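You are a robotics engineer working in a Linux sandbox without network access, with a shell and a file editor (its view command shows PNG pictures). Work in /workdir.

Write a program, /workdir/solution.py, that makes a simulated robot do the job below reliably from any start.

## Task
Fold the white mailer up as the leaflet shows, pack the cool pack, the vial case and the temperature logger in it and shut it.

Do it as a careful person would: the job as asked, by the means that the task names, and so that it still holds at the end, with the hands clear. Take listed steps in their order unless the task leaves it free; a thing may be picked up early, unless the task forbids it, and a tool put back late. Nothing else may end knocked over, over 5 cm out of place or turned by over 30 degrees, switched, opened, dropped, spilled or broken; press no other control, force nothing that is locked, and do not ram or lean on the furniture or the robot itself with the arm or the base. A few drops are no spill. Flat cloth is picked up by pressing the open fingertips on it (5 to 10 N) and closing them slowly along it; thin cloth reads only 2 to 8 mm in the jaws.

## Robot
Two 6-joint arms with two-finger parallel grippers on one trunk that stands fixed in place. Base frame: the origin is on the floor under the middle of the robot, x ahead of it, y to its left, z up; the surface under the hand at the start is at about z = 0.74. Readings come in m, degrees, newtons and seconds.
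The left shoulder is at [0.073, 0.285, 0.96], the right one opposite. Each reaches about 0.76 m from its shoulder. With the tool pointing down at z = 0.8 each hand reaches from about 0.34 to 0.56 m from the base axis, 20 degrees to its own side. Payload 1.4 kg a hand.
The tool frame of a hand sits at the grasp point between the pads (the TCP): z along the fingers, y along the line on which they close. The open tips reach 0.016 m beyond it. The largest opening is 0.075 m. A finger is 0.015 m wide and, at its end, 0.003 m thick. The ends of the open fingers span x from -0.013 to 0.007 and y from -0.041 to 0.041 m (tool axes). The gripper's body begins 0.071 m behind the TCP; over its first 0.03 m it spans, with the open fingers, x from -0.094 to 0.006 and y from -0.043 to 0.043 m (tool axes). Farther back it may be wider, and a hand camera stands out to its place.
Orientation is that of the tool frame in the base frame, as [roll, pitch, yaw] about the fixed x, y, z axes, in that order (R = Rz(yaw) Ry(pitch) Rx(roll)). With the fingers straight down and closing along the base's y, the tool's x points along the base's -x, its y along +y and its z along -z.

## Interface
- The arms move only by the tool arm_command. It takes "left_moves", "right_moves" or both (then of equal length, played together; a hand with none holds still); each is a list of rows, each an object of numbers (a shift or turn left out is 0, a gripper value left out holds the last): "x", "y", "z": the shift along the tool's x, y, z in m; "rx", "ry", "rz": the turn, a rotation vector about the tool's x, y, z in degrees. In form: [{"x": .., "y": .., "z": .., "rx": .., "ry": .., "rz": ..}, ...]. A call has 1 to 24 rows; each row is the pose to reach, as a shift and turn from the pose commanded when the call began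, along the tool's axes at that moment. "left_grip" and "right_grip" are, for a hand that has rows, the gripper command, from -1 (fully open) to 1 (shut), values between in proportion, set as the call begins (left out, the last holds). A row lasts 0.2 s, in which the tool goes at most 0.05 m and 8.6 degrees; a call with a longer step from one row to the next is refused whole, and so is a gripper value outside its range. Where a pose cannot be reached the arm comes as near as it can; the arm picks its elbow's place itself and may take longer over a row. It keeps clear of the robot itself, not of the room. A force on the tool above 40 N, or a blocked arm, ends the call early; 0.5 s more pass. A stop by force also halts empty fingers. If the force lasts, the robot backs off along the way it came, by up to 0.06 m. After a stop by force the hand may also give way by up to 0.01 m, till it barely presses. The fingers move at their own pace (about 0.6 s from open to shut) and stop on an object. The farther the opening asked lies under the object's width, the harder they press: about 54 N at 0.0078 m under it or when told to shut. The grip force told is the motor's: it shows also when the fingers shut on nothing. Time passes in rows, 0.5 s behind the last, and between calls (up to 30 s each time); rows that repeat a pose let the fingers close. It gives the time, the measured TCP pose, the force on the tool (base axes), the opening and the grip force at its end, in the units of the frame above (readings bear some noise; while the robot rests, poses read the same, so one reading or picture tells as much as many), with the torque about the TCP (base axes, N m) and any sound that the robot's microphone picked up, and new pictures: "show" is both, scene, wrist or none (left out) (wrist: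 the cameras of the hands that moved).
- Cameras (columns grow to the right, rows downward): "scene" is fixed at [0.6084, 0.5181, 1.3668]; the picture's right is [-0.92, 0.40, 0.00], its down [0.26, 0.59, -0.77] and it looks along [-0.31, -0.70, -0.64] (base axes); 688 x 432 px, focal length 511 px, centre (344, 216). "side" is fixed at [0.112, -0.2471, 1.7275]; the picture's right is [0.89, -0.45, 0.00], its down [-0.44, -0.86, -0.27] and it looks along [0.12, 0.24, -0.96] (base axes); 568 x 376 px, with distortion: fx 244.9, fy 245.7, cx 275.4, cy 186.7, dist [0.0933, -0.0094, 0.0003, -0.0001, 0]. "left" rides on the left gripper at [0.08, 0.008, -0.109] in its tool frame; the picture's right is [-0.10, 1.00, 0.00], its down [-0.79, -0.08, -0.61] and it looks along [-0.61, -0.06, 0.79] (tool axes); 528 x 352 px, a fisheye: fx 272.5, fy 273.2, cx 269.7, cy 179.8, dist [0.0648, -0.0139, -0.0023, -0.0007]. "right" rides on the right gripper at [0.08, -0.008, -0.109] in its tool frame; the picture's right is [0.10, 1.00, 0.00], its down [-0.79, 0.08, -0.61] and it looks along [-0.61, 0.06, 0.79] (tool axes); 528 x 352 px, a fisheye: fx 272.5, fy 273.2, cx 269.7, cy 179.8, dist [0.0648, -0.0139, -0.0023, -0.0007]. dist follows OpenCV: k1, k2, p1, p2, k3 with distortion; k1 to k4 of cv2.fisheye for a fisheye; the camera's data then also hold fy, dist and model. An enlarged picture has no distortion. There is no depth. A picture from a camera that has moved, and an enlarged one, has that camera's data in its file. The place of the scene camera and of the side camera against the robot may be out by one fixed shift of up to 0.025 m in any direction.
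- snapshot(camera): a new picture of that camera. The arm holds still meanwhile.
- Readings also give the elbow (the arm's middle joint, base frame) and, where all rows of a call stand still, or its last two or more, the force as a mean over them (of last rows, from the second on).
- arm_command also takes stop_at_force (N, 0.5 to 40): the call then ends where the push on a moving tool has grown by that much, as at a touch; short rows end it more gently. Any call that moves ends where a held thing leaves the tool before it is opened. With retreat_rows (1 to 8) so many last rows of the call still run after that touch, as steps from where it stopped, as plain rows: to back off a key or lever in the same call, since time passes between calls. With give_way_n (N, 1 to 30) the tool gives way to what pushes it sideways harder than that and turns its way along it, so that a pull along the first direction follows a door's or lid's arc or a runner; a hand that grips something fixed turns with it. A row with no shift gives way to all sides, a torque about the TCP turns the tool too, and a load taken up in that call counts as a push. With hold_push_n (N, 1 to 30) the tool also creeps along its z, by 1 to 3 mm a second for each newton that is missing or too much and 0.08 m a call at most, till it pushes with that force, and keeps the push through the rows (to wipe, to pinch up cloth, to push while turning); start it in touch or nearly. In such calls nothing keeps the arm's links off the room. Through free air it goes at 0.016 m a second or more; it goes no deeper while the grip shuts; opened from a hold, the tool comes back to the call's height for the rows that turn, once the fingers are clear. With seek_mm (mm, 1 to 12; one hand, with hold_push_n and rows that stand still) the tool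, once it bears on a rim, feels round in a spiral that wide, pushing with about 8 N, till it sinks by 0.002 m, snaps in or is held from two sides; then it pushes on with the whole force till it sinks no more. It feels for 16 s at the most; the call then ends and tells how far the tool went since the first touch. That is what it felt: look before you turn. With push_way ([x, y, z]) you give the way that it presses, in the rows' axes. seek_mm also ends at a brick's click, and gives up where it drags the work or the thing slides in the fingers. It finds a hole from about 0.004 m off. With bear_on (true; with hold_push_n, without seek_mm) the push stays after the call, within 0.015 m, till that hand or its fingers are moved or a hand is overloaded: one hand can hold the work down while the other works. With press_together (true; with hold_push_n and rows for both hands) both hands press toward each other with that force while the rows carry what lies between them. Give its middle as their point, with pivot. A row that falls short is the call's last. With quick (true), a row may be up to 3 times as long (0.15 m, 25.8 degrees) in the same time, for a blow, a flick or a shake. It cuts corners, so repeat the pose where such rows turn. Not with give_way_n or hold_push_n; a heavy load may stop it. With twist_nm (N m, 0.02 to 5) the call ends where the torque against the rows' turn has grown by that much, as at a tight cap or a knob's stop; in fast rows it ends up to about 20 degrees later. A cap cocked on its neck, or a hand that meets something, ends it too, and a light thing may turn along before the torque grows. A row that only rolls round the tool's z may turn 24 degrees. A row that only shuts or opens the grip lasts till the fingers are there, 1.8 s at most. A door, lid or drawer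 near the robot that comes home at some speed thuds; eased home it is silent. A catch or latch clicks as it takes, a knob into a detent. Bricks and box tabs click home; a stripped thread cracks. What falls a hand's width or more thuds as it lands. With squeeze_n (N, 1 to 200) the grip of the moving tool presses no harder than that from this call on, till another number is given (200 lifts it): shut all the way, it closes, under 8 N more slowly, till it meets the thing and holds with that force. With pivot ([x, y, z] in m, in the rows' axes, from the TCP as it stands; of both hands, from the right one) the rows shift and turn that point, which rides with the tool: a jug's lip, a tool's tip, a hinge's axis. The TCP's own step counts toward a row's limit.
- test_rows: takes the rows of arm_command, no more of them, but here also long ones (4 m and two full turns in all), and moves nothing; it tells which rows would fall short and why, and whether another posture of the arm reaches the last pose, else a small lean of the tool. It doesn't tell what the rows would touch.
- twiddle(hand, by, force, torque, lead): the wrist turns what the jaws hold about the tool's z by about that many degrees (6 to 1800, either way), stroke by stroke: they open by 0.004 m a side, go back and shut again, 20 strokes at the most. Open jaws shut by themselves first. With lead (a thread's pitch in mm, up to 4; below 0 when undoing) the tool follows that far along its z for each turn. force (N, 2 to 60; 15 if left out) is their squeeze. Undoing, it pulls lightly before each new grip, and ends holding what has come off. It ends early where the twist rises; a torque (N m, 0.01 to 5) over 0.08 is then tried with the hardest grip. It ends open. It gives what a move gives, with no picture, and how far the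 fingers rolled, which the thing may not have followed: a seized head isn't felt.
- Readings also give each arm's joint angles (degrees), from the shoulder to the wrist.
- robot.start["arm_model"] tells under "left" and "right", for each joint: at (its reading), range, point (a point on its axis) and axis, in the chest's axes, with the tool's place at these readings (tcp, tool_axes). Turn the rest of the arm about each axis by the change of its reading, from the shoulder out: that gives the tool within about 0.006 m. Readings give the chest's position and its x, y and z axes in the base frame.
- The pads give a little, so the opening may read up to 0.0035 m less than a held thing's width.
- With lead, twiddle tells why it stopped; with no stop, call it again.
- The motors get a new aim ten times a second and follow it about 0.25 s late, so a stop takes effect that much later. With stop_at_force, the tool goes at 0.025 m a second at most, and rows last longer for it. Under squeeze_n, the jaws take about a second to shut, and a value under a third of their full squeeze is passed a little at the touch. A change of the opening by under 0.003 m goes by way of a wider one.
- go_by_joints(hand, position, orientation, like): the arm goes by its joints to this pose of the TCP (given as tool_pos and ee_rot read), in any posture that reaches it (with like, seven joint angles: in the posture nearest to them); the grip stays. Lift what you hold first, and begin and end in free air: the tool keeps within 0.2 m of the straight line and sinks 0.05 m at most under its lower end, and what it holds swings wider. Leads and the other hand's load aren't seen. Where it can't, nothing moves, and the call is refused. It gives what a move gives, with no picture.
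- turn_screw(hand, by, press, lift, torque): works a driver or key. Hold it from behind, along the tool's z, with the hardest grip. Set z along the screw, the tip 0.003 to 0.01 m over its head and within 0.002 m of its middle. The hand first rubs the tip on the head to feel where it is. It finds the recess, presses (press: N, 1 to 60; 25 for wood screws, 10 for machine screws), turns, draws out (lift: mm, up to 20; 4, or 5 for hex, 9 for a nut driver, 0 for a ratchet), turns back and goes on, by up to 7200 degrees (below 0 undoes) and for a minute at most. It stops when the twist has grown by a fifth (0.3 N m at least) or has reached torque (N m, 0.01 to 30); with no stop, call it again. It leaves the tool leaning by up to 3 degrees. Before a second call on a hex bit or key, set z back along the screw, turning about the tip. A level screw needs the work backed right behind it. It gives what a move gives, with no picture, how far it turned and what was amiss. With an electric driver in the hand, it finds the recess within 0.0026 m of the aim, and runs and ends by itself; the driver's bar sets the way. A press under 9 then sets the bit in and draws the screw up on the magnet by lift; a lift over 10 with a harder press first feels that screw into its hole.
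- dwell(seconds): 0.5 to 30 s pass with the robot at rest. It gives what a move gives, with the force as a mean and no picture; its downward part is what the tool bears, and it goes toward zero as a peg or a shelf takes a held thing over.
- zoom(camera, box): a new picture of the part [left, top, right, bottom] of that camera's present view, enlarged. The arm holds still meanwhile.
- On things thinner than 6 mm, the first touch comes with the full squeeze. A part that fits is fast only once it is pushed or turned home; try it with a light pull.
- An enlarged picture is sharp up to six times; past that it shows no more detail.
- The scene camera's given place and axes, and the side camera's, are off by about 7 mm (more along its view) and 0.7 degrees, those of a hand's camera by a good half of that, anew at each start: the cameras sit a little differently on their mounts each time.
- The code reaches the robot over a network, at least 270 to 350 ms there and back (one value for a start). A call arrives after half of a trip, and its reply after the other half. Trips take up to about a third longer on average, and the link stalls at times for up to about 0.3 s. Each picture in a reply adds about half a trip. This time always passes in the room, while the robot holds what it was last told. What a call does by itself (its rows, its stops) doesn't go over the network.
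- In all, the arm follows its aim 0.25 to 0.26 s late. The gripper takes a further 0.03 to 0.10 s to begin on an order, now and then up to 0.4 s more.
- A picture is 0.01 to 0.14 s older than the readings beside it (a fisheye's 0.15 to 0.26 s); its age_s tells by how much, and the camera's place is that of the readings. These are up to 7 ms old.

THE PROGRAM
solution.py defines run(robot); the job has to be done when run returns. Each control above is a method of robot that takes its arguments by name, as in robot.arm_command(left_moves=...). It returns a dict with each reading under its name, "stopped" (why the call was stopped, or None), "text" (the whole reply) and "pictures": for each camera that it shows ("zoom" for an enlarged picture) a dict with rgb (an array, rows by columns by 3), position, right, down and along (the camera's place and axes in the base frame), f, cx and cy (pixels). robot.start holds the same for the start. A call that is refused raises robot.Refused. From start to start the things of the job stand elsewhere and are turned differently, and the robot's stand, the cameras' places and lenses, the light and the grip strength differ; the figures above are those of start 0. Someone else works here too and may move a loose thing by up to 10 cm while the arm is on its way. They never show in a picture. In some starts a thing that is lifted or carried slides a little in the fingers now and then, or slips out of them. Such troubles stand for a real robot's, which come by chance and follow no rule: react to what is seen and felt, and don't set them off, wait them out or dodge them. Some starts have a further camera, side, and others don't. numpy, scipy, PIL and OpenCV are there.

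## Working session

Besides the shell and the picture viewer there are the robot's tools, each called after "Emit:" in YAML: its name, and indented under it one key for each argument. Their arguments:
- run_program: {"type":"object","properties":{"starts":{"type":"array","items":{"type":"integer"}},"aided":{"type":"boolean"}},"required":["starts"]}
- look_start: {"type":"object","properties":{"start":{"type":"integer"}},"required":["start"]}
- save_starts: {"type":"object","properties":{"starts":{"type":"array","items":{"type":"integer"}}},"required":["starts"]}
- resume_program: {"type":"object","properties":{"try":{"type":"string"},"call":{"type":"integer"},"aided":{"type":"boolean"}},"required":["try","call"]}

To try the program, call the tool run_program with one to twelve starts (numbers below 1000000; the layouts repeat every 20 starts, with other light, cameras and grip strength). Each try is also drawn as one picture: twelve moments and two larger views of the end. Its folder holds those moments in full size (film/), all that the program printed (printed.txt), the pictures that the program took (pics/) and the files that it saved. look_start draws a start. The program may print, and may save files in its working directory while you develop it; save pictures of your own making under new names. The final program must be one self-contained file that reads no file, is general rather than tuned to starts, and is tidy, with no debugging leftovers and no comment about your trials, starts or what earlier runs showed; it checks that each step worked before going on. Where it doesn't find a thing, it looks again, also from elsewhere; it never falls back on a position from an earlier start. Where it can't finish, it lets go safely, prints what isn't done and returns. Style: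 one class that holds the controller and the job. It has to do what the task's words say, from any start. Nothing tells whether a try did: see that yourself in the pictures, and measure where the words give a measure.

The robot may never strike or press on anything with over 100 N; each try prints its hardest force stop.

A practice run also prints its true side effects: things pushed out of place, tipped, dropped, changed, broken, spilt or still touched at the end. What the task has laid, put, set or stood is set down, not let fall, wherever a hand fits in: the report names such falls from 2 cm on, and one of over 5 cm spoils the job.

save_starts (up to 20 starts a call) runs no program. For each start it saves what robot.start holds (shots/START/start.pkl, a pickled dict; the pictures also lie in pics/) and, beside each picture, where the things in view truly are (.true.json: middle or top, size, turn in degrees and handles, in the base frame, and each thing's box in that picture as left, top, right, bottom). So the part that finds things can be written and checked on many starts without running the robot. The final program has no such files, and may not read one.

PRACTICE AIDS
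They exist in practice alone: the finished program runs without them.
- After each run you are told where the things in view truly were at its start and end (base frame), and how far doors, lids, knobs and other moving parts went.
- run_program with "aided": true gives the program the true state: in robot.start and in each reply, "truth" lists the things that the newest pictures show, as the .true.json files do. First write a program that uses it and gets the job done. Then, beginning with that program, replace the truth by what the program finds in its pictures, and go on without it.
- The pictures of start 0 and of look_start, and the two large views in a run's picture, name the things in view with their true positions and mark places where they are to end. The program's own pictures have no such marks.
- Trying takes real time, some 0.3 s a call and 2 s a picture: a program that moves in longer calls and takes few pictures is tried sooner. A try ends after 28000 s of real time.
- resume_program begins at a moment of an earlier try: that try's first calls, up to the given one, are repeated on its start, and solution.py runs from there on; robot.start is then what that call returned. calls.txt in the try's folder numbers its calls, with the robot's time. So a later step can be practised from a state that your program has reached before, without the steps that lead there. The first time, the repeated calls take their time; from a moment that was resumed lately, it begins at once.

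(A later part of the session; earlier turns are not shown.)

```bash
cd /workdir && cat src/a_base.py && cat devwrap.py && cat check.py && cat ed.py
```

```text
"""Folds a flat mailer box, packs three things in it and shuts it.

Lengths are in mm, forces in N, angles in degrees (joint angles in radians). The mailer's frame has its
origin in the middle of the base, with u toward the lid, v to the left and w up.

Both arms are calibrated against the flat blank with their own cameras. A model of the hinged card is
fitted to new pictures before and after each step. Pushes come from the softness of the joints: the
command is laid beyond the contact by as much as gives the wanted force.
"""
import itertools
from collections import namedtuple
from types import SimpleNamespace

import cv2
import numpy as np
from scipy.optimize import least_squares
from scipy.spatial.transform import Rotation

HANDS = ("left", "right")
SIDE = {"left": 1, "right": -1}
OTHER = {"left": "right", "right": "left"}
WALLS = ("back", "front")
U, V, UP = np.eye(3)
TABLE = 740.0  # the calibration puts the table top at this height
OPEN = 75.0
FINGERTIP = np.array([-1, 0, 16.0])  # the middle of the shut fingers' end, in tool axes

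JOINTS = [0, 1, 3, 4, 5, 6]  # the third reading is no joint
STIFFNESS = np.array([80, 80, 80, 10, 10, 10]) * 1000.0  # N mm per radian
FLEX = np.array([0.03, 0.03, 0.03, 0.13, 0.13, 0.13])  # share of a joint's give that its reading misses
DROOP = np.array([0, 12, 12, 85, 60, 0]) * 1e-6  # unread bend under the hand's weight, per mm of lever
# Spread of an arm's errors: joint zeros, shift and turn of its base, shift and turn of its camera, droop.
ARM_SPREAD = np.r_[[0.01] * 3, [0.04] * 3, [3] * 3, [0.006] * 3, 3, 3, 6, [0.007] * 3, 0.3]

Way = namedtuple("Way", "pose force point")  # tool pose, push, and the tool's point that pushes
Panel = namedtuple("Panel", "parent hinge outward outline")


# ---------------------------------------------------------------- geometry

def cos(angle):
    return np.cos(np.radians(angle))


def sin(angle):
    return np.sin(np.radians(angle))


def ray(angle):
    return np.array([cos(angle), sin(angle)])


def unit(vector):
    return np.asarray(vector, float) / np.linalg.norm(vector)


def turn(axis, radians):
    k = np.array([[0, -axis[2], axis[1]], [axis[2], 0, -axis[0]], [-axis[1], axis[0], 0]])
    return np.eye(3) + np.sin(radians) * k + (1 - np.cos(radians)) * k @ k


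def rotvec(rotation):
    return Rotation.from_matrix(rotation).as_rotvec()


def pose(position, rotation=np.eye(3)):
    result = np.eye(4)
    result[:3, :3], result[:3, 3] = rotation, position
    return result


def small_pose(six):
    return pose(six[:3], Rotation.from_rotvec(six[3:]).as_matrix())


def on_table(place):
    """The pose of a thing at (x, y, yaw)."""
    return pose((place[0], place[1], TABLE), turn(UP, np.radians(place[2])))


def apply(frame, points):
    return np.asarray(points, float) @ frame[:3, :3].T + frame[:3, 3]


def unapply(frame, points):
    return (np.asarray(points, float) - frame[:3, 3]) @ frame[:3, :3]


def axes(z, x):
    """The orientation with this z axis and with its x axis as near to x as can be."""
    z = unit(z)
    x = unit(x - z * (z @ x))
    return np.stack([x, np.cross(z, x), z], 1)


def tilt(front=0.0, out=0.0):
    """The direction of fingers whose hand leans toward the robot and to its own side."""
    return np.array([np.tan(np.radians(front)), -np.tan(np.radians(out)), -1.0])


def apart(a, b):
    """Distance and angle between two poses."""
    return np.linalg.norm(a[:3, 3] - b[:3, 3]), np.degrees(np.linalg.norm(rotvec(a[:3, :3].T @ b[:3, :3])))


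def between(a, b, share):
    rotation = Rotation.from_rotvec(share * rotvec(a.pose[:3, :3].T @ b.pose[:3, :3])).as_matrix()
    position, force, point = (p + (q - p) * share for p, q in
                              ((a.pose[:3, 3], b.pose[:3, 3]), (a.force, b.force), (a.point, b.point)))
    return Way(pose(position, a.pose[:3, :3] @ rotation), force, point)


def grid(*ranges):
    return np.stack(np.meshgrid(*ranges, indexing="ij"), -1).reshape(-1, len(ranges))


# ---------------------------------------------------------------- arms

def make_arm(start, hand):
    model = start["arm_model"][hand]
    chest = 1000 * np.array([0, 0, start["chest position"][2]])
    arm = SimpleNamespace(
        zero=np.radians(model["at"])[JOINTS], limits=np.radians(model["range"])[JOINTS],
        points=1000 * np.array(model["point"])[JOINTS] + chest, axes=[unit(model["axis"][j]) for j in JOINTS],
        tool=pose(1000 * np.array(model["tcp"]) + chest, axes(model["tool_axes"][2], model["tool_axes"][0])),
        errors=np.zeros(len(ARM_SPREAD)), width=OPEN)
    arm.sent = arm.joints = read_joints(start, hand)
    picture = start["pictures"][hand]
    camera = pose(1000 * np.array(picture["position"]), axes(picture["along"], picture["right"]))
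    arm.mount = np.linalg.inv(chain(arm, arm.joints)[0]) @ camera
    arm.way = Way(tool_pose(arm, arm.joints), np.zeros(3), np.zeros(3))
    return arm


def read_joints(reply, hand):
    return np.radians(reply[hand + "_joint angles"])[JOINTS]


def chain(arm, joints):
    """The tool pose by the robot's own model, and a point and the direction of each joint axis."""
    frame, points, directions = np.eye(4), [], []
    for point, axis, angle in zip(arm.points, arm.axes, joints - arm.zero):
        points.append(apply(frame, point))
        directions.append(frame[:3, :3] @ axis)
        rotation = turn(axis, angle)
        frame = frame @ pose(point - rotation @ point, rotation)
    return frame @ arm.tool, np.array(points), np.array(directions)


def levers(arm, joints, point):
    """How a point of the tool moves for each joint, per radian."""
    tool, points, directions = chain(arm, joints)
    return np.cross(directions, apply(tool, point) - points)


def unread(arm, joints):
    """What the joints are truly turned by beyond their readings."""
    return arm.errors[:6] - (1 + arm.errors[18]) * DROOP * levers(arm, joints, (-40, 0, -110))[:, 2]


def tool_pose(arm, joints):
    return small_pose(arm.errors[6:12]) @ chain(arm, joints + unread(arm, joints))[0]


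def camera_mount(arm):
    return arm.mount @ small_pose(arm.errors[12:18])


def solve_joints(arm, goal, seed):
    """The readings at which the tool truly has this pose, and by how much they miss it."""
    goal = np.linalg.inv(small_pose(arm.errors[6:12])) @ goal
    joints = seed + unread(arm, seed)
    for _ in range(25):
        tool, points, directions = chain(arm, joints)
        miss = np.r_[goal[:3, 3] - tool[:3, 3], 200 * rotvec(goal[:3, :3] @ tool[:3, :3].T)]
        if np.linalg.norm(miss) < 0.02:
            break
        jacobian = np.vstack([np.cross(directions, tool[:3, 3] - points).T, 200 * directions.T])
        step = np.linalg.solve(jacobian.T @ jacobian + 10 * np.eye(6), jacobian.T @ miss)
        joints = joints + step * min(1, 0.3 / np.abs(step).max())
        joints[2] = max(joints[2], 0.5)  # keeps the elbow bent
    return joints - unread(arm, joints - arm.errors[:6]), np.linalg.norm(miss)


def spare_turn(arm, joints):
    """How far the joints are from the nearest of their limits."""
    return np.degrees(min((joints - arm.limits[:, 0]).min(), (arm.limits[:, 1] - joints).min()))


def finger_points():
    """Points on the shut fingers, in tool axes from their tip."""
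    points = []
    for back in np.arange(0, 70, 2.0):
        thick = np.interp(back, [0, 28, 68], [3, 7, 24])
        for x in np.linspace(np.interp(back, [0, 50, 60, 70], [-7, -52, -69, -94]), 6, 12):
            points += [(x, thick, -back), (x, -thick, -back)]
    return np.array(points)


FINGERS = finger_points()
# Balls round the hand in tool axes: the open fingers' roots, the rail's corners, the camera and the wrist.
HAND_BALLS = np.array([(x, side * y, z, 0) for x in (-95, 6) for side in (-1, 1) for y, z in ((60, -54), (43, -84))]
                      + [(89, 0, -121, 24), (-44, 0, -115, 32), (-44, 0, -170, 32)], float)
PLATFORM = np.array([(-140, -430, 800), (150, 430, 855)])  # the corners of the plate that carries the arms


# ---------------------------------------------------------------- the mailer's shape

def mailer_panels():
    """The panels of the flat blank; each hangs on its parent by a crease through `hinge`."""
    def mirrored(half):
        return np.vstack([half, (np.array(half) * [1, -1])[::-1]])

    notch = [(-110, 0) + 10.5 * ray(a) for a in (15, 45, 70, 90)]
    corner = [(241, 56) + 22 * ray(a) for a in (90, 67.5, 45, 22.5, 0)]
    ear = np.array([(108.5, 90), (107, 113), (93, 138), (59, 138), (55, 134.5), (55, 90)])
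    wing = [(113.5, 82.3), (114.5, 90), (119, 100), (127, 110), (138, 120), (155.5, 132.5), (186.5, 132.5),
            (204, 82.3)]
    panels = {
        "base": Panel(None, None, None, mirrored([(-51.5, 93.4), (51.5, 93.4)])),
        "front": Panel("base", -51.5 * U, -U, mirrored(notch + [(-110, 91), (-51.5, 91)])),
        "back": Panel("base", 51.5 * U, U, mirrored([(51.5, 91), (110.4, 91)])),
        "lid": Panel("back", 110.4 * U, U, mirrored([(110.4, 82.3), (210, 82.3)])),
        "tuck": Panel("lid", 210 * U, U, mirrored([(210, 78)] + corner))}
    for hand, side in SIDE.items():
        for name, parent, hinge, outline in (
                ("front ear", "front", 90, ear * [-1, 1]),
                ("back ear", "back", 90, ear),
                ("wing", "lid", 82.3, wing),
                ("wall", "base", 93.4, [(-52.7, 93.4), (-52.7, 152.4), (52.7, 152.4), (52.7, 93.4)]),
                ("top", hand + " wall", 152.4, [(-48.3, 152.4), (-48.3, 159), (48.3, 159), (48.3, 152.4)]),
                ("inner", hand + " top", 159, [(-48, 159), (-45.7, 216.5), (-10, 216.5), (-8, 219.5), (8, 219.5),
                                               (10, 216.5), (45.7, 216.5), (48, 159)])):
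            panels[f"{hand} {name}"] = Panel(parent, hinge * side * V, side * V, np.array(outline) * [1, side])
    return panels


PANELS = mailer_panels()
HINGES = list(PANELS)[1:]
ERECTED = np.array([[(-55, -97, 0), (55, 97, 62)], [(45, -133, 62), (80, 133, 215)]])  # blocks round tray and lid


def panel_raster():
    raster = np.zeros((600, 600), np.uint8)
    for number, panel in enumerate(PANELS.values()):
        cv2.fillPoly(raster, [np.round(16 * (panel.outline + 300)).astype(np.int32)], number + 1, shift=4)
    return raster.astype(int) - 1


RASTER = panel_raster()


def panel_at(flat):
    """The number of the panel at these points of the flat blank, or -1."""
    cell = np.clip(np.round(flat[..., :2] + 300), 0, 599).astype(int)
    return RASTER[cell[..., 1], cell[..., 0]]


def rim_samples():
    """Points along all edges of the panels: panel, place, outward normal and whether the card is cut there."""
    numbers, points, normals = [], [], []
    for number, panel in enumerate(PANELS.values()):
        ends = list(zip(panel.outline, np.roll(panel.outline, -1, 0)))
        sense = np.sign(sum(a[0] * b[1] - a[1] * b[0] for a, b in ends))
        for a, b in ends:
            length, along = np.linalg.norm(b - a), unit(b - a)
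            for s in np.linspace(3, length - 3, max(2, int(length / 5))) if length > 8 else ():
                numbers.append(number)
                points.append([*(a + s * along), 1.5])
                normals.append([sense * along[1], -sense * along[0], 0])
    points, normals = np.array(points), np.array(normals)
    return SimpleNamespace(panel=np.array(numbers), point=points, normal=normals,
                           cut=panel_at(points + 1.8 * normals) < 0)


RIM = rim_samples()


def panel_frames(angles):
    """For each panel, what takes its points from the flat blank to the folded mailer."""
    frames = {"base": np.eye(4)}
    for name in HINGES:
        parent, hinge, outward, _ = PANELS[name]
        rotation, hinge = turn((outward[1], -outward[0], 0), np.radians(angles[name])), hinge + 1.5 * UP
        frames[name] = frames[parent] @ pose(hinge - rotation @ hinge, rotation)
    return np.array(list(frames.values()))


def folded(frames, numbers, flat):
    return np.einsum("nij,nj->ni", frames[numbers, :3, :3], flat) + frames[numbers, :3, 3]


def first_hit(frames, eye, points):
    """The share of the way from the eye to each point at which the card is met (inf where it isn't)."""
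    start = (eye - frames[:, None, :3, 3]) @ frames[:, :3, :3]
    step = (points - eye) @ frames[:, :3, :3]
    share = (1.5 - start[..., 2]) / (step[..., 2] + 1e-9)
    met = panel_at(start[..., :2] + share[..., None] * step[..., :2]) == np.arange(len(frames))[:, None]
    return np.where(met & (share > 0), share, np.inf).min(0)
# logging subclass of the real program (development only)
import sys, pickle, json, os, time, traceback, inspect
sys.path.insert(0,'/workdir')
import numpy as np, cv2
import main
from main import *
np.set_printoptions(precision=1,suppress=True,linewidth=200)
SH={'front wall':'front','back wall':'back','lid':'lid','tuck flap':'tuck'}
for s_ in HANDS:
    for n,k in (('front ear','front ear'),('back ear','back ear'),('outer wall','wall'),('wall top','top'),('inner wall','inner'),('lid wing','wing')): SH[s_+' '+n]=s_+' '+k
AB={'front':'F','back':'B','lid':'lid','tuck':'tuck'}
for s_ in HANDS:
    for n,k in (('front ear','fe'),('back ear','be'),('wall','o'),('top','t'),('inner','i'),('wing','w')): AB[s_+' '+n]=s_[0].upper()+k
PV={'front wall':(-51.5,0),'back wall':(51.5,0),'left outer wall':(0,93.4),'right outer wall':(0,-93.4)}
def read_truth(r):
    ang={}; items={}; P=[];Q=[]; yaw=None; extra=None
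    for t in r.get('truth') or []:
        n=t['name']
        if 'now' in t and n[13:] in SH: ang[SH[n[13:]]]=t['now']
        if n=='white mailer': P.append((0,0));Q.append(t['centre'][:2]); yaw=np.radians(t['yaw']+90); extra=(round(t['centre'][2]*1000-741),t.get('tilt'))
        if n[13:] in PV and 'pivot' in t: P.append(PV[n[13:]]);Q.append(t['pivot'][:2])
        if n in ITEMS: items[n]=np.r_[np.array(t['centre'][:2])*1000,t['yaw']+90,t['centre'][2]*1000-740,t.get('tilt',0)]
    place=None
    if len(P)>1 or yaw is not None:
        P=np.array(P,float);Q=np.array(Q)*1000; p=P-P.mean(0); q=Q-Q.mean(0)
        if len(P)>2 or yaw is None: yaw=np.arctan2((p[:,0]*q[:,1]-p[:,1]*q[:,0]).sum(),(p*q).sum())
        place=np.r_[Q.mean(0)-turn(UP,yaw)[:2,:2]@P.mean(0),np.degrees(yaw)]
    return place,ang,items,extra
class Counter:
    def __init__(s,robot,d): s.r=robot; s.d=d; s.start=robot.start; s.Refused=robot.Refused
    def __getattr__(s,name):
        f=getattr(s.r,name)
        def g(**a):
            r=f(**a); s.d.n+=1; s.d.seen(r); return r
        return g
def fmt(ang,thr=0.6): return ' '.join(f'{AB[k]}={v:.0f}' for k,v in ang.items() if abs(v)>thr)
class Dev(Packer):
    def __init__(s,robot,state=None):
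        s.n=0; s.out=open('log.txt','w'); s.tplace=None; s.tang={}; s.titems={}; s.textra=None; s.fresh={}; s.gauge=np.eye(4); s.shown={}
        s.data=[]; s.shots=[]; s.t0=time.time(); s.ims=[]; s.states={}
        if state:
            s.robot=Counter(robot,s); s.reply=robot.start
            s.__dict__.update(pickle.load(open(f'/workdir/runs/{state[0]}/state.pkl','rb'))[state[1]]); s.seen(robot.start); s.load=None; s.attempt=0; s.clicked=False; s.adrift=getattr(s,"adrift",set())
        else: s.seen(robot.start); super().__init__(Counter(robot,s))
    def log(s,*a): print(*a,file=s.out,flush=True)
    def mark(s,name=''):
        skip=('send','robot','reply','out','data','shots','ims','states','t0','views')
        s.states[s.n]=pickle.loads(pickle.dumps({k:v for k,v in s.__dict__.items() if k not in skip}))
        pickle.dump(s.states,open('state.pkl','wb')); s.log(f'== {s.n} {name} t={s.reply.get("t")} real={time.time()-s.t0:.0f}')
    def seen(s,r):
        p,a,i,e=read_truth(r); s.fresh=a
        if p is not None: s.tplace=p
        s.tang.update(a); s.titems.update(i); s.textra=e
    def true_place(s,p=None):
        M=s.gauge@on_table(s.tplace if p is None else p); return np.r_[M[:2,3],np.degrees(np.arctan2(M[1,0],M[0,0]))]
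    def caller(s):
        names=[f.function+':'+str(f.lineno) for f in inspect.stack(0)[2:8] if f.function not in('play','move','settle','take_views','<listcomp>','<lambda>','snap')]
        return names[0] if names else ''
    def send(s,rows,options):
        super().send(rows,options); r=s.reply; o=[]
        for h in HANDS:
            if h not in rows[0]:
                a=s.arms[h]
                if a.way.force.any():
                    e=((apply(s.measured(h),a.way.point)-apply(a.way.pose,a.way.point))@s.box[:3,:3])*[1,SIDE[h],1]
                    if np.abs(e-s.__dict__.get('lasthold',0)).max()>1.5: o.append(f'({h[0]} e{e} f{np.array(r[h+"_wrist_force"])})'); s.lasthold=e
                continue
            a=s.arms[h]; e=apply(s.measured(h),a.way.point)-apply(a.way.pose,a.way.point); m=np.array([1,SIDE[h],1])
            o.append(f'{h[0]} {s.tip(h)} e{(e@s.box[:3,:3])*m}'+(f' F{(a.way.force@s.box[:3,:3])*m}' if a.way.force.any() else '')+(f' w{s.opening(h):.0f}' if s.opening(h)>0.5 else '')+(f' g{r[h+"_gripper_force"]:.0f}' if r[h+'_gripper_force']>2 and s.opening(h)>0.5 else ''))
            s.data.append((s.n,h,a.sent,read_joints(r,h),a.way.force,r[h+'_wrist_force'],rows[-2][h][2] if len(rows)>1 else None))
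        ch={k:v for k,v in s.fresh.items() if abs(v-s.shown.get(k,0))>1}; s.shown.update(ch)
        d=''
        if s.tplace is not None and s.place.any():
            dp=s.true_place()-s.place
            if np.abs(dp).max()>1.5: d=f'dp{dp}'
            if s.textra and (abs(s.textra[0])>2): d+=f' z{s.textra}'
        extra=[k+': '+str(v) for k,v in r.items() if not (k in('t','text','stopped','truth','pictures') or k.startswith(('left_','right_','chest')) or 'allow a turn' in k or 'stops so far' in k)]
        s.log(s.n,s.caller(),*o,'|',fmt(ch,-1),d,*extra)
    def view(s,hand):
        v=super().view(hand); p=s.reply['pictures'][hand]
        s.shots.append(dict(n=s.n,hand=hand,picture=p,joints=v.joints,camera=v.camera,tplace=s.tplace,gauge=s.gauge,tang=dict(s.tang),fresh=dict(s.fresh),titems=dict(s.titems),place=np.array(s.place),angles=dict(s.angles),who=s.caller()))
        return v
    def sight_blank(s,view,place):
        r=super().sight_blank(view,place)
        if r is None: s.log('  no sight',view.hand)
        return r
    def calibrate(s,views):
        t=time.time(); s.log('coarse',s.place,'true',s.tplace)
        if not super().calibrate(views): s.log('NOT CALIBRATED'); return False
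        for h,a in s.arms.items():
            x=a.errors; E=[]
            for seen in s.blank_sightings[-1][1]:
                if seen.hand==h:
                    A=s.box@seen.camera@np.linalg.inv(camera_mount(a)); B=tool_pose(a,seen.joints); E.append(np.r_[B[:3,3]-A[:3,3],apart(A,B)[1]])
            s.log(' ',h,np.degrees(x[:6]),x[6:9],np.degrees(x[9:12]),x[12:15],np.degrees(x[15:18]),round(x[18],2),'rms',np.sqrt(np.mean(np.square(E),0)),'tips',np.nanstd(s.fingertips[h],0).ravel())
        s.log('place',s.place,'true',s.tplace,f'{time.time()-t:.1f}s')
        if s.tplace is not None: s.gauge=s.box@np.linalg.inv(on_table(s.tplace))
        return True
    def sight_near(s,view,name):
        r=super().sight_near(view,name); s.log_items([name]); return r
    def find_items(s,views,names):
        super().find_items(views,names); s.log_items(names)
    def fit_state(s,views,expected):
        t=time.time(); f=super().fit_state(views,expected)
        def show(n):
            a=f.angles[n]; t=s.tang.get(n,0)
            return f"{AB[n]}={a:.0f}"+(f"/{t:.0f}{'' if n in s.fresh else '?'}" if abs(a-t)>2.5 else '')
        s.log('  look',f.place,'err',f.place-s.true_place() if s.tplace is not None else '',f'sh {f.share:.2f} {time.time()-t:.0f}s',*[show(n) for n in HINGES if max(abs(f.angles[n]),abs(s.tang.get(n,0)))>2.5],*(['amiss',[AB.get(n,n) for n in f.amiss]] if f.amiss else []))
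        s.shots[-1].update(expected=expected,fit=f)
        return f
    def look(s,*a,**k):
        r=super().look(*a,**k); s.mark('look'); return r
    def clear_hands(s):
        s.log('  clear_hands',sys.exc_info()[1]); super().clear_hands()
    def log_items(s,names):
        for n in names:
            t=s.true_place(s.titems[n][:3]) if n in s.titems else None; e=None
            if t is not None and n in s.items: e=s.items[n]-t; e[2]=(e[2]+90)%180-90
            s.log('  item',n,s.items.get(n),'err',e)
    def map_table(s,views):
        super().map_table(views); s.log('near',s.near,'far',s.far,'left',s.left); cv2.imwrite('room.png',np.clip(s.room[::-1,::-1]*3+(s.room[::-1,::-1]>0)*60,0,255).astype(np.uint8))
    def save(s):
        pickle.dump(s.data,open('data.pkl','wb')); pickle.dump(s.shots,open('shots.pkl','wb')); s.mark('end')
    def guarded(s,f):
        try: f()
        except Exception: s.log(traceback.format_exc())
        s.save()

def find_state(robot):
    import glob,re
    t=robot.start['t']
    if t<1: return None
    for f in sorted(glob.glob('/workdir/runs/*/log.txt'))[::-1]:
        for n,tt in re.findall(r'^== (\d+) .* t=([\d.]+) ',open(f).read(),re.M):
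            if abs(float(tt)-t)<0.05: return f.split('/')[-2],int(n)
    raise Exception('no state for t=%s'%t)
def run_all(robot,only=None):
    state=find_state(robot); d=Dev(robot,state); d.log('state',state)
    def job():
        steps=[d.prepare,d.lift_lid,d.pry_walls,d.raise_walls,d.turn_ears,d.lock_sides,d.pack_all,d.turn_flaps,d.shut]
        if state: steps=steps[5 if max(d.angles[h+' wall'] for h in HANDS)>30 else 4 if d.angles['back']>70 else 1:]
        for step in steps:
            step(); d.mark(step.__name__); d.save()
            if step.__name__==only: break
    d.guarded(job)
# dry run of the steps: joint limits, gaps, room needed
import sys,pickle,inspect,numpy as np,cv2
import main; from main import *
import body,kin
ST=pickle.load(open('/workdir/shots/9/start.pkl','rb')); KK={h:kin.Kin(ST['arm_model'][h]) for h in HANDS}
DIST=[cv2.distanceTransform((RASTER!=i).astype(np.uint8),cv2.DIST_L2,5) for i in range(len(PANELS))]
def card_gap(S,box,angles,skip=()):
    P=unapply(box,S[:,:3]); best=(999,'',0)
    for i,(n,F) in enumerate(zip(PANELS,panel_frames(angles))):
        if n in skip: continue
        p=unapply(F,P); c=np.clip(np.round(p[:,:2]+300),0,599).astype(int)
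        d=np.hypot(DIST[i][c[:,1],c[:,0]]+np.linalg.norm(p[:,:2]+300-c,axis=1)*(np.abs(p[:,:2]).max(1)>299),p[:,2]-1.5)-1.5-S[:,3]
        best=min(best,(d.min(),n,int(d.argmin())))
    return best
class R: start=ST; Refused=KeyError
class Dry(Packer):
    def __init__(s,place,angles):
        super().__init__(R); s.place=np.array(place,float); s.angles.update(angles); s.reply=dict(ST); s.reply.update(stopped=None,text=''); s.rec={}; s.far=900; s.left=600; s.near=100; s.on=False
        for h in HANDS: s.move(h,s.aimed(h,*LOOKOUTS[0][:2]))
        s.on=True
    def note(s,k,v,info=''):
        if k not in s.rec or v<s.rec[k][0]:
            fr=[f for f in inspect.stack(0)[2:12] if f.filename.endswith('main.py') and f.function not in('play','move','settle','take_views','<genexpr>','bear','retire','ease_back','push_round','hold_flat','hold_floor')]
            s.rec[k]=(v,f'{fr[0].function}:{fr[0].lineno}' if fr else '',info)
    def measured(s,hand):
        w=s.arms[hand].way; f=np.linalg.norm(w.force)
        return pose(-w.force/f*(4 if f<20 and s.lagging() else 0))@w.pose if f else w.pose
    def lagging(s): return any(f.function=='push_round' for f in inspect.stack(0)[1:5])
    def opening(s,h): return max(s.arms[h].width,getattr(s,'held',0),10*(inspect.stack(0)[1].function=='fold_side'))
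    def send(s,rows,options):
        for row in rows:
            S={}
            for h in HANDS:
                a=s.arms[h]; way,q,qc=row[h] if h in row else (a.way,a.joints,a.sent)
                S[h]=(body.arm_spheres(KK[h],qc,h,a.width),body.arm_spheres(KK[h],q,h,a.width)*1000)
                if h in row and s.on:
                    m=np.degrees(np.minimum(q-a.limits[:,0],a.limits[:,1]-q)); s.note('joint',m.min(),f'{h[0]}J{m.argmin()+1}')
                    s.note('elbow',np.degrees(q[2]),h[0]); s.note('plat',1000*body.platform_gap(S[h][0]),h[0])
                    P=S[h][1][:-17-6]; P=np.vstack([P,S[h][1][-17:]]); w=P[:,2]-TABLE
                    s.note('behind',-((P[:,0]+P[:,3]*1.1-0.466*np.minimum(w,270)).max()-s.place[0]),h[0])
                    if h=='left':
                        k=P[:,0]>300; s.note('left',-((P[k,1]+P[k,3]-np.interp(w[k]-P[k,3],[70,71,135,136],[5,25,25,50])).max(initial=0)-s.place[1]))
                    B=S[h][1][S[h][1][:,3]>0]; s.note('table',(B[:,2]-B[:,3]-TABLE).min(),h[0])
                    g=card_gap(B,s.box,s.angles,s.skip)
                    if s.skip and h=='right' and s.angles['back']<60 and s.arms['left'].way.force.any() and row is rows[-1]:
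                        for b in range(50,165,4):
                            for l in (0,-10,-20): gg=card_gap(S['left'][1],s.box,{**s.angles,'back':b,'lid':l},[n for n in PANELS if n not in LID]); s.note('swing',gg[0],f'{b} {gg[1:]}')
                    pass; s.note('card',g[0],f'{h[0]} {g[1]} {g[2]}')
            if s.on: s.note('arms',1000*body.gap(S['left'][0],S['right'][0]))
        for hand,(way,joints,sent) in rows[-1].items():
            a=s.arms[hand]; a.way,a.joints,a.sent=way,joints,sent; s.reply[hand+'_joint angles']=np.insert(np.degrees(joints),2,0)
    def take_views(s,paths): s.play(paths,dict.fromkeys(paths,OPEN),step=45,twist=8); return []
    def look(s,*a,**k): s.take_views({h:[s.aimed(h,*LOOKOUTS[0][:2])] for h in HANDS})
    def seek_item(s,name): s.items[name]=np.array([450,400*(1 if name=='cool pack' else -1),0])
    def pick(s,h,name,grasps):
        s.items[name]=np.array([450,400*SIDE[h],15*SIDE[h]]); g=grasps[0]; s.on=False; s.move(OTHER[h], s.way(OTHER[h], (340, 280, 160), -UP, -U, frame=WORLD))
        s.move(h,Way(pose(CARRY*UP)@on_table(s.items[name])@g.tool,NO_PUSH,FINGERTIP),width=g.width); s.held=g.width; s.on=True; s.load=h,name,g; return g
A0={'right wing':10}; A1={**A0,'back':48}; A2={**A1,'front':6,'left inner':16,'right inner':16}
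A3={**A2,'front':87,'left front ear':-33,'right front ear':-33}; A4={**A3,'back':88,'front':82,'left back ear':-33,'right back ear':-33}
A5={**A4,**{f'{h} {w} ear':85 for h in HANDS for w in('front','back')}}
A6={**A5,**{f'{h} {w}':90 for h in HANDS for w in('wall','top','inner')},'back':86}; A7={**A6,'left wing':88,'right wing':88}; A8={**A7,'tuck':51,'back':84}
LID=('back','lid','tuck','left wing','right wing','left back ear','right back ear')
def holding(d,a,h): d.holding(a,h)
A45={**A4,'back':78,'right front ear':85,'right back ear':85}
STEPS={'looks':(A6,lambda d:[d.take_views({h:[d.aimed(h,*l[:2])] for h in HANDS}) for l in LOOKOUTS],()),'looks0':({},lambda d:[d.take_views({h:[d.aimed(h,*l[:2])] for h in HANDS}) for l in LOOKOUTS],()),'wingpry':({},lambda d:d.pry_wing(),()),'lid':(A0,lambda d:d.raise_lid(),()),'frontpry':(A1,lambda d:d.pry_front(),()),
 'sidepry':(A1,lambda d:[(d.pry_side(h),d.look()) for h in HANDS],()),'front':(A2,lambda d:d.fold_front(),()),'back':(A3,lambda d:d.fold_back(),LID),
 'earsL':(A45,lambda d:holding(d,d.fold_ears,'left'),()),'earsR':(A4,lambda d:holding(d,d.fold_ears,'right'),()),'sideL':(A5,lambda d:holding(d,d.fold_side,'left'),()),'sideR':({**A5,'right wing':0,'left wall':90,'left top':90,'left inner':90},lambda d:holding(d,d.fold_side,'right'),()),
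 'retry':({**A5,'left wall':54,'left top':38,'left inner':70},lambda d:holding(d,d.fold_side,'left'),()),
 'pack':(A6,lambda d:[(d.pack(n),d.look()) for n in SLOTS],()),'wingL':(A6,lambda d:holding(d,d.fold_wing,'left'),()),'wingR':(A6,lambda d:holding(d,d.fold_wing,'right'),()),
 'tuck':(A7,lambda d:holding(d,d.fold_tuck,'right'),LID),'shut':(A8,lambda d:d.shut_lid('right'),LID),
 'slide':({},lambda d:d.slide(d.place+[5,5,3]),()),'slide2':(A4,lambda d:d.slide(d.place+[5,5,3]),()),'slide3':(A6,lambda d:d.slide(d.place+[5,5,3]),()),'close':({},lambda d:d.tour(CLOSE_UPS),())}
def check(name,places,verbose=True):
    A,f,skip=STEPS[name]; rec={}
    for p in places:
        d=Dry(p,A); d.skip=skip
        try: f(d); d.look()
        except RuntimeError as e: d.note('fail',-1,str(e)); import traceback; print('   FAIL',p,e,[f'{x.name}:{x.lineno}' for x in traceback.extract_tb(sys.exc_info()[2])][2:5])
        for k,v in d.rec.items():
            if k not in rec or v[0]<rec[k][0]: rec[k]=v+(p,)
    lim=dict(joint=3,elbow=42,plat=15,arms=14,behind=-140,left=-435,table=8,card=4,swing=12)
    print(name,' '.join(f'{k} {rec[k][0]:.0f}' for k in lim if k in rec))
    for k in lim:
        if k in rec and rec[k][0]<lim[k]: print('      ',k,f'{rec[k][0]:.0f}',*rec[k][1:])
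if __name__=='__main__':
    names=sys.argv[1].split(',') if sys.argv[1]!='all' else STEPS
    places=eval(sys.argv[2]) if len(sys.argv)>2 else [(390,0,0)]
    for n in names: check(n,places)
def sub(f,a,b,c=1):
    f='/workdir/'+(f if '/' in f or f.startswith(('dev','check')) else 'src/'+f); s=open(f).read(); assert a in s,(f,a[:80]); assert c!=1 or s.count(a)==1,('many',f,a[:80]); open(f,'w').write(s.replace(a,b))
def cut(f,a,b,new):
    """replace from the start of a up to (not including) b"""
    f='/workdir/'+(f if '/' in f or f.startswith(('dev','check')) else 'src/'+f); s=open(f).read(); i=s.index(a); j=s.index(b,i+len(a)) if b else len(s); open(f,'w').write(s[:i]+new+s[j:])
```

```bash
cd /workdir && cat /tmp/wing.py; python3 /tmp/wing.py 'runs/06[45]*'; for d in runs/06[345]_start*; do echo -n "$d: "; awk '/lock_sides t=/{f=1} f&&/  look/{printf "%s%s%s%s ", $2,$3,$4,($5=="err"?"":$5)} f&&/slide:/{if(!s)printf "SLIDE "; s=1} /  look/{s=0}' $d/log.txt | cut -c1-260; echo; done
```

```text
import glob,re,sys
for f in sorted(glob.glob(sys.argv[1]+'/log.txt')):
    L=open(f).read().split('\n')
    i=next((i for i,l in enumerate(L) if re.match(r'\d+ hold_top',l)),None)
    if i is None: continue
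    look=[l for l in L[:i] if l.startswith('  look')][-1]
    tr={}; mx={}
    for l in L[:i]:
        if '|' in l:
            for k,v in re.findall(r'(\w+)=(-?\d+)',l.split('|')[1]): tr[k]=int(v); mx[k]=max(mx.get(k,0),int(v))
    s=[l for l in L[i:i+30] if re.match(r'\d+ shut_lid',l)]
    lid=[]; c=dict(tr)
    for l in s[1:13]:
        for k,v in re.findall(r'(\w+)=(-?\d+)',l.split('|')[1]): c[k]=int(v)
        lid.append(str(c.get('lid',0)))
    lag=[max(abs(float(x)) for x in re.findall(r' r \[[^\]]*\] e\[([^\]]*)\]',l)[0].split()) for l in s[1:] if re.findall(r' r \[[^\]]*\] e\[([^\]]*)\]',l)]
    print(f.split('/')[1][:3],f.split('/')[1][9:].ljust(3),'max',mx.get('Lw'),mx.get('Rw'),'|',*re.findall(r'(?:[LR]w|F|B|lid|tuck)=\S+',look.split('amiss')[0]),'|',' '.join(lid),'| Lt',c['Lt'],'Rt',c['Rt'],'lag',round(max(lag)))
064 13  max 172 163 | F=82 B=82 tuck=50 Lw=87 Rw=87 | 3 8 14 22 32 38 42 52 53 60 64 68 | Lt 79 Rt 78 lag 6
064 14  max 172 172 | F=90 B=84 tuck=49 Lw=86 Rw=97/92 | 3 9 12 22 32 39 42 48 51 58 62 67 | Lt 80 Rt 80 lag 10
064 15  max 172 172 | F=88 B=83 tuck=47 Lw=86 Rw=91 | 4 9 15 25 34 42 44 44 48 56 60 64 | Lt 81 Rt 81 lag 6
064 16  max 172 172 | F=85 B=85/82? lid=-7/-2? tuck=51 Lw=85 Rw=96/93 | 2 9 9 19 31 38 43 50 52 59 63 68 | Lt 84 Rt 80 lag 12
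064 23  max 172 172 | F=87 B=85/82? lid=-6/-1? tuck=52 Lw=86 Rw=97 | 1 8 8 17 30 38 41 51 53 60 63 68 | Lt 89 Rt 80 lag 13
064 33  max 172 172 | F=88 B=83 tuck=49 Lw=87 Rw=95 | 3 9 14 21 34 38 41 50 52 61 64 68 | Lt 89 Rt 81 lag 6
064 34  max 172 172 | F=89 B=83 tuck=49 Lw=86 Rw=91 | 3 8 15 25 32 41 42 44 46 49 55 61 | Lt 95 Rt 80 lag 11
064 36  max 172 172 | F=84 B=84 lid=-5/-2? tuck=50 Lw=86 Rw=94 | 2 9 11 19 29 38 46 57 57 62 66 66 | Lt 89 Rt 79 lag 11
064 38  max 172 172 | F=90 B=84 lid=-4/0? tuck=78/50? Lw=87 Rw=92 | 8 11 48 68 70 72 77 77 77 77 75 75 | Lt 80 Rt 80 lag 42
065 1   max 172 170 | F=90 B=84 tuck=48 Lw=86 Rw=86 | 3 7 13 22 31 37 42 55 55 62 65 62 | Lt 81 Rt 81 lag 12
065 21  max 172 172 | F=90 B=85 lid=-4/-0? tuck=49 Lw=86 Rw=96 | 2 9 12 21 32 37 41 52 54 61 64 67 | Lt 80 Rt 81 lag 10
065 42  max 172 172 | F=87 B=83 lid=-4 tuck=50 Lw=87 Rw=84 | 0 9 14 24 33 40 44 48 51 58 62 66 | Lt 82 Rt 82 lag 7
065 44  max 172 172 | F=89 B=84 tuck=49 Lw=86 Rw=91 | 4 9 14 25 34 41 44 46 46 52 56 62 | Lt 80 Rt 80 lag 6
065 46  max 172 172 | F=89 B=84 tuck=48 Lw=85 Rw=99/95 | 4 10 15 27 33 44 45 45 47 54 58 64 | Lt 81 Rt 80 lag 6
065 49  max 172 163 | F=90 B=83 tuck=48 Lw=87 Rw=87 | 2 9 14 26 35 41 44 44 47 54 58 64 | Lt 94 Rt 80 lag 6
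065 50  max 161 162 | F=88 B=85/82? lid=-5/-0? tuck=51 Lw=77 Rw=85 | 3 10 13 22 24 25 25 25 24 16 16 18 | Lt 95 Rt 82 lag 61
065 51  max 172 172 | F=86 B=85 lid=-3/-0? tuck=50 Lw=86 Rw=96 | 2 9 12 20 32 37 42 51 54 60 64 68 | Lt 89 Rt 81 lag 7
065 52  max 172 172 | F=88 B=83 tuck=48 Lw=87 Rw=95 | 3 8 14 22 33 38 43 49 52 56 60 66 | Lt 95 Rt 80 lag 5
065 57  max 172 162 | F=88 B=84 tuck=49 Lw=86 Rw=85 | 2 8 14 22 33 38 43 48 50 58 61 66 | Lt 91 Rt 83 lag 6
065 8   max 172 171 | F=87 B=83 tuck=48 Lw=85 Rw=90 | 2 8 14 23 33 38 41 46 45 48 54 58 | Lt 83 Rt 81 lag 11
runs/063_start1: [404.9-42.72.3] [404.2-44.82.1] [403.9-45.52.2] [405.6-44.81.8] SLIDE [401.7-46.30.9] [401.2-45.41.] [401.9-46.11.1] [411.2-47.71.5] SLIDE [426.-47.30.2] SLIDE [446.3-46.21.4] SLIDE [460.7-44.91.7] SLIDE [409.7-45.1-1.3] SLIDE [434.8-44.4-0.2] SLIDE [454.8-42.

runs/063_start13: 
runs/063_start14: SLIDE [398.3-0.50.2] [397.8-0.40.3] [397.6-0.60.2] [397.2-0.60.3] [397.5-0.70.2] [397.4-0.50.3] [397.9-0.70.3] 

runs/063_start15: SLIDE [400.72.51.9] [400.43.31.9] [400.81.81.8] [401.31.81.9] [401.91.41.1] [404.54.42.7] [405.35.33.1] SLIDE [400.30.63.1] [399.40.22.8] 

runs/063_start16: 
runs/063_start19: SLIDE [398.51.30.5] [398.42.0.4] [398.60.50.4] [398.50.10.3] [398.40.20.2] [401.52.81.8] [402.63.62.2] [402.22.22.3] 

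runs/063_start2: [398.3-35.10.7] [397.8-36.30.6] [399.-35.80.6] [398.5-36.10.6] [402.4-38.5-1.4] [403.-36.1-1.3] [403.9-34.4-0.9] [404.1-35.8-0.9] 

runs/063_start25: SLIDE [399.3-0.21.8] [400.0.81.8] [399.9-1.11.7] [400.2-0.91.6] [401.50.10.8] [401.80.0.9] [402.4-1.61.2] [401.9-2.11.4] 

runs/063_start38: [401.3-41.31.2] [401.3-41.31.2] [400.8-40.91.2] [401.8-40.91.2] [401.6-42.11.2] [401.2-42.11.2] [401.6-42.50.6] [402.2-41.41.] [403.6-40.61.3] [402.7-42.41.7] [402.8-42.31.8] [404.5-41.81.9] 

runs/063_start4: [404.39.9-0.4] [404.58.1-0.4] [404.58.2-0.5] [404.86.9-1.2] [409.39.10.7] SLIDE [403.75.4-1.1] [404.64.8-0.7] [403.44.1-1.1] 

runs/063_start7: SLIDE [397.3-41.60.6] [397.7-40.60.6] [397.5-42.40.5] [397.4-42.20.5] [396.1-44.30.9] [400.5-44.70.1] [404.9-40.82.2] [405.1-40.62.4] SLIDE [399.8-40.90.8] [400.1-40.90.9] 

runs/063_start8: SLIDE [401.3-48.70.2] [401.-48.10.2] [365.4-12.-19.5] SLIDE [378.-55.1-9.9] SLIDE [398.4-49.5-0.8] [398.7-49.4-0.9] [399.2-49.9-1.] [398.4-49.3-0.8] [399.1-50.1-1.] [400.4-51.5-1.7] [403.4-48.9-0.1] [404.2-48.70.] [403.4-49.90.1] [403.8-50.20.1] 

runs/064_start1: 
runs/064_start13: [402.5.20.2] [402.12.9-0.1] [402.3.3-0.1] [402.23.6-0.9] [414.612.31.8] SLIDE [396.5-1.4-0.1] [397.2-1.10.4] [398.-1.10.5] 

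runs/064_start14: [401.12.70.3] [401.23.20.4] [401.21.70.3] [400.62.30.3] [400.72.10.4] [400.72.30.3] [401.2.20.4] [401.42.10.3] [403.6-0.5-1.3] [404.50.3-0.7] [405.90.3-0.6] [406.-0.1-0.5] 

runs/064_start15: [408.32.51.4] [408.31.1.1] [408.21.1.1] [408.41.70.6] [408.62.60.9] [410.32.71.5] [410.21.81.6] 

runs/064_start16: [399.5-2.83.2] [399.9-2.3.3] [399.6-3.63.1] [399.4-2.73.2] [399.8-3.43.1] [400.6-2.72.7] [400.6-2.3.2] [401.5-2.53.4] [402.-3.23.3] 

runs/064_start21: 
runs/064_start23: [406.4-39.60.6] [405.6-41.30.4] [405.7-41.30.4] [407.4-42.-0.8] [409.2-40.2-0.1] [410.3-40.70.2] [409.9-41.40.2] 

runs/064_start33: [408.95.53.7] [408.94.63.6] [408.94.3.4] [409.3.83.5] [409.43.42.7] [407.95.1.4] [408.15.61.6] [409.4.61.8] 

runs/064_start34: [398.2-2.10.3] [398.3-2.50.3] [397.7-2.0.3] [398.7-1.20.4] [398.4-3.10.3] [397.8-2.40.3] [397.9-2.20.4] [397.7-2.20.3] [397.9-2.90.2] [397.5-9.31.] [400.-8.12.] [400.5-8.82.3] [400.-10.12.] 

runs/064_start36: [401.1-2.2.3] [401.6-1.12.4] [401.5-2.82.2] [401.3-2.32.2] [401.1-3.12.2] [402.5-4.61.3] [403.3-4.12.2] [403.7-4.82.5] [404.9-5.62.8] 

runs/064_start38: [404.1-43.91.2] [404.1-44.1.3] [404.6-43.11.3] [404.6-45.1.1] [404.-44.71.2] [405.-45.30.5] [406.1-45.1.1] [407.2-44.51.6] [449.6-30.326.9] [468.2-12.541.6] [468.-12.941.6] [468.2-13.441.5] 

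runs/064_start8: 
runs/065_start1: [407.2-45.9-0.9] [406.9-47.4-1.1] [406.7-47.9-0.9] [407.7-49.5-1.6] [411.3-46.1-0.4] SLIDE [398.3-45.8-0.6] [398.5-45.1-0.2] [404.6-44.50.1] 

runs/065_start21: [405.6-33.90.1] [405.8-36.20.] [405.4-36.10.] [406.9-36.6-1.1] [409.5-34.0.] [410.4-32.70.5] [412.1-33.70.9] 

runs/065_start38: [399.8-43.7-0.4] [399.7-43.9-0.4] [399.9-43.6-0.4] [399.9-43.8-0.3] [399.7-43.9-0.4] [400.-42.8-0.4] [400.-44.8-0.5] [400.3-45.-0.5] [399.7-45.2-0.6] [401.2-43.90.3] [392.254.7-33.7] [294.344.95.1] [349.655.9-1.1] 

runs/065_start42: [408.3-34.92.] [408.3-36.51.9] [407.8-35.82.] [408.1-36.41.9] [408.3-34.41.2] [411.2-31.62.2] SLIDE [398.9-40.0.] [399.6-37.90.2] [399.1-39.40.1] 

runs/065_start44: [407.82.71.3] [408.61.21.1] [408.31.11.1] [408.70.20.5] [410.20.91.3] [410.71.41.7] [411.10.71.8] [411.10.61.8] 

runs/065_start46: [401.68.80.5] [401.47.50.4] [401.87.30.5] [401.57.20.1] [401.87.50.4] [403.6.81.2] [404.15.11.2] 

runs/065_start49: [402.510.2-0.3] [403.8.9-0.4] [402.98.7-0.4] [405.46.7-2.] [409.88.8-0.] [411.48.40.5] SLIDE [397.4-1.2-0.] [396.4-2.50.] 

runs/065_start50: [409.57.1-3.7] [408.96.4-3.7] [409.26.9-3.8] [408.96.9-3.7] [412.5.-5.5] SLIDE [396.8-1.5-0.6] [400.50.91.3] [401.1.11.9] [379.8-10.3-7.9] SLIDE [457.12.3-4.6] SLIDE [510.914.7-4.8] SLIDE [558.12.9-8.4] SLIDE [433.44.0.4] SLIDE [433.7-2.1-0.8] SLIDE [431.-0.7-

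runs/065_start51: [405.5-41.70.3] [404.6-42.40.2] [405.1-43.30.2] [404.9-43.10.1] [405.6-42.3-0.2] [405.6-40.4-0.2] [406.8-39.3-0.] [406.9-40.90.1] 

runs/065_start52: [411.1-45.-3.2] SLIDE [395.9-51.1-0.6] [395.9-51.6-0.6] [394.8-51.9-0.7] [395.5-52.5-1.6] [396.8-51.7-0.9] [397.9-52.9-0.9] [398.3-53.2-0.9] 

runs/065_start57: SLIDE [396.5-46.1-0.6] [395.6-45.3-0.5] [396.1-46.8-0.6] [395.7-47.1-0.7] [396.2-47.4-1.3] [398.7-44.20.4] [398.9-44.30.6] [399.1-45.30.7] 

runs/065_start8: [404.3-41.80.4] [403.5-42.20.3] [403.4-43.0.2] [403.7-42.40.3] [403.7-43.20.3] [404.7-43.8-0.2] [406.6-41.60.8] [407.4-42.41.1] [405.5-44.0.3] 
```

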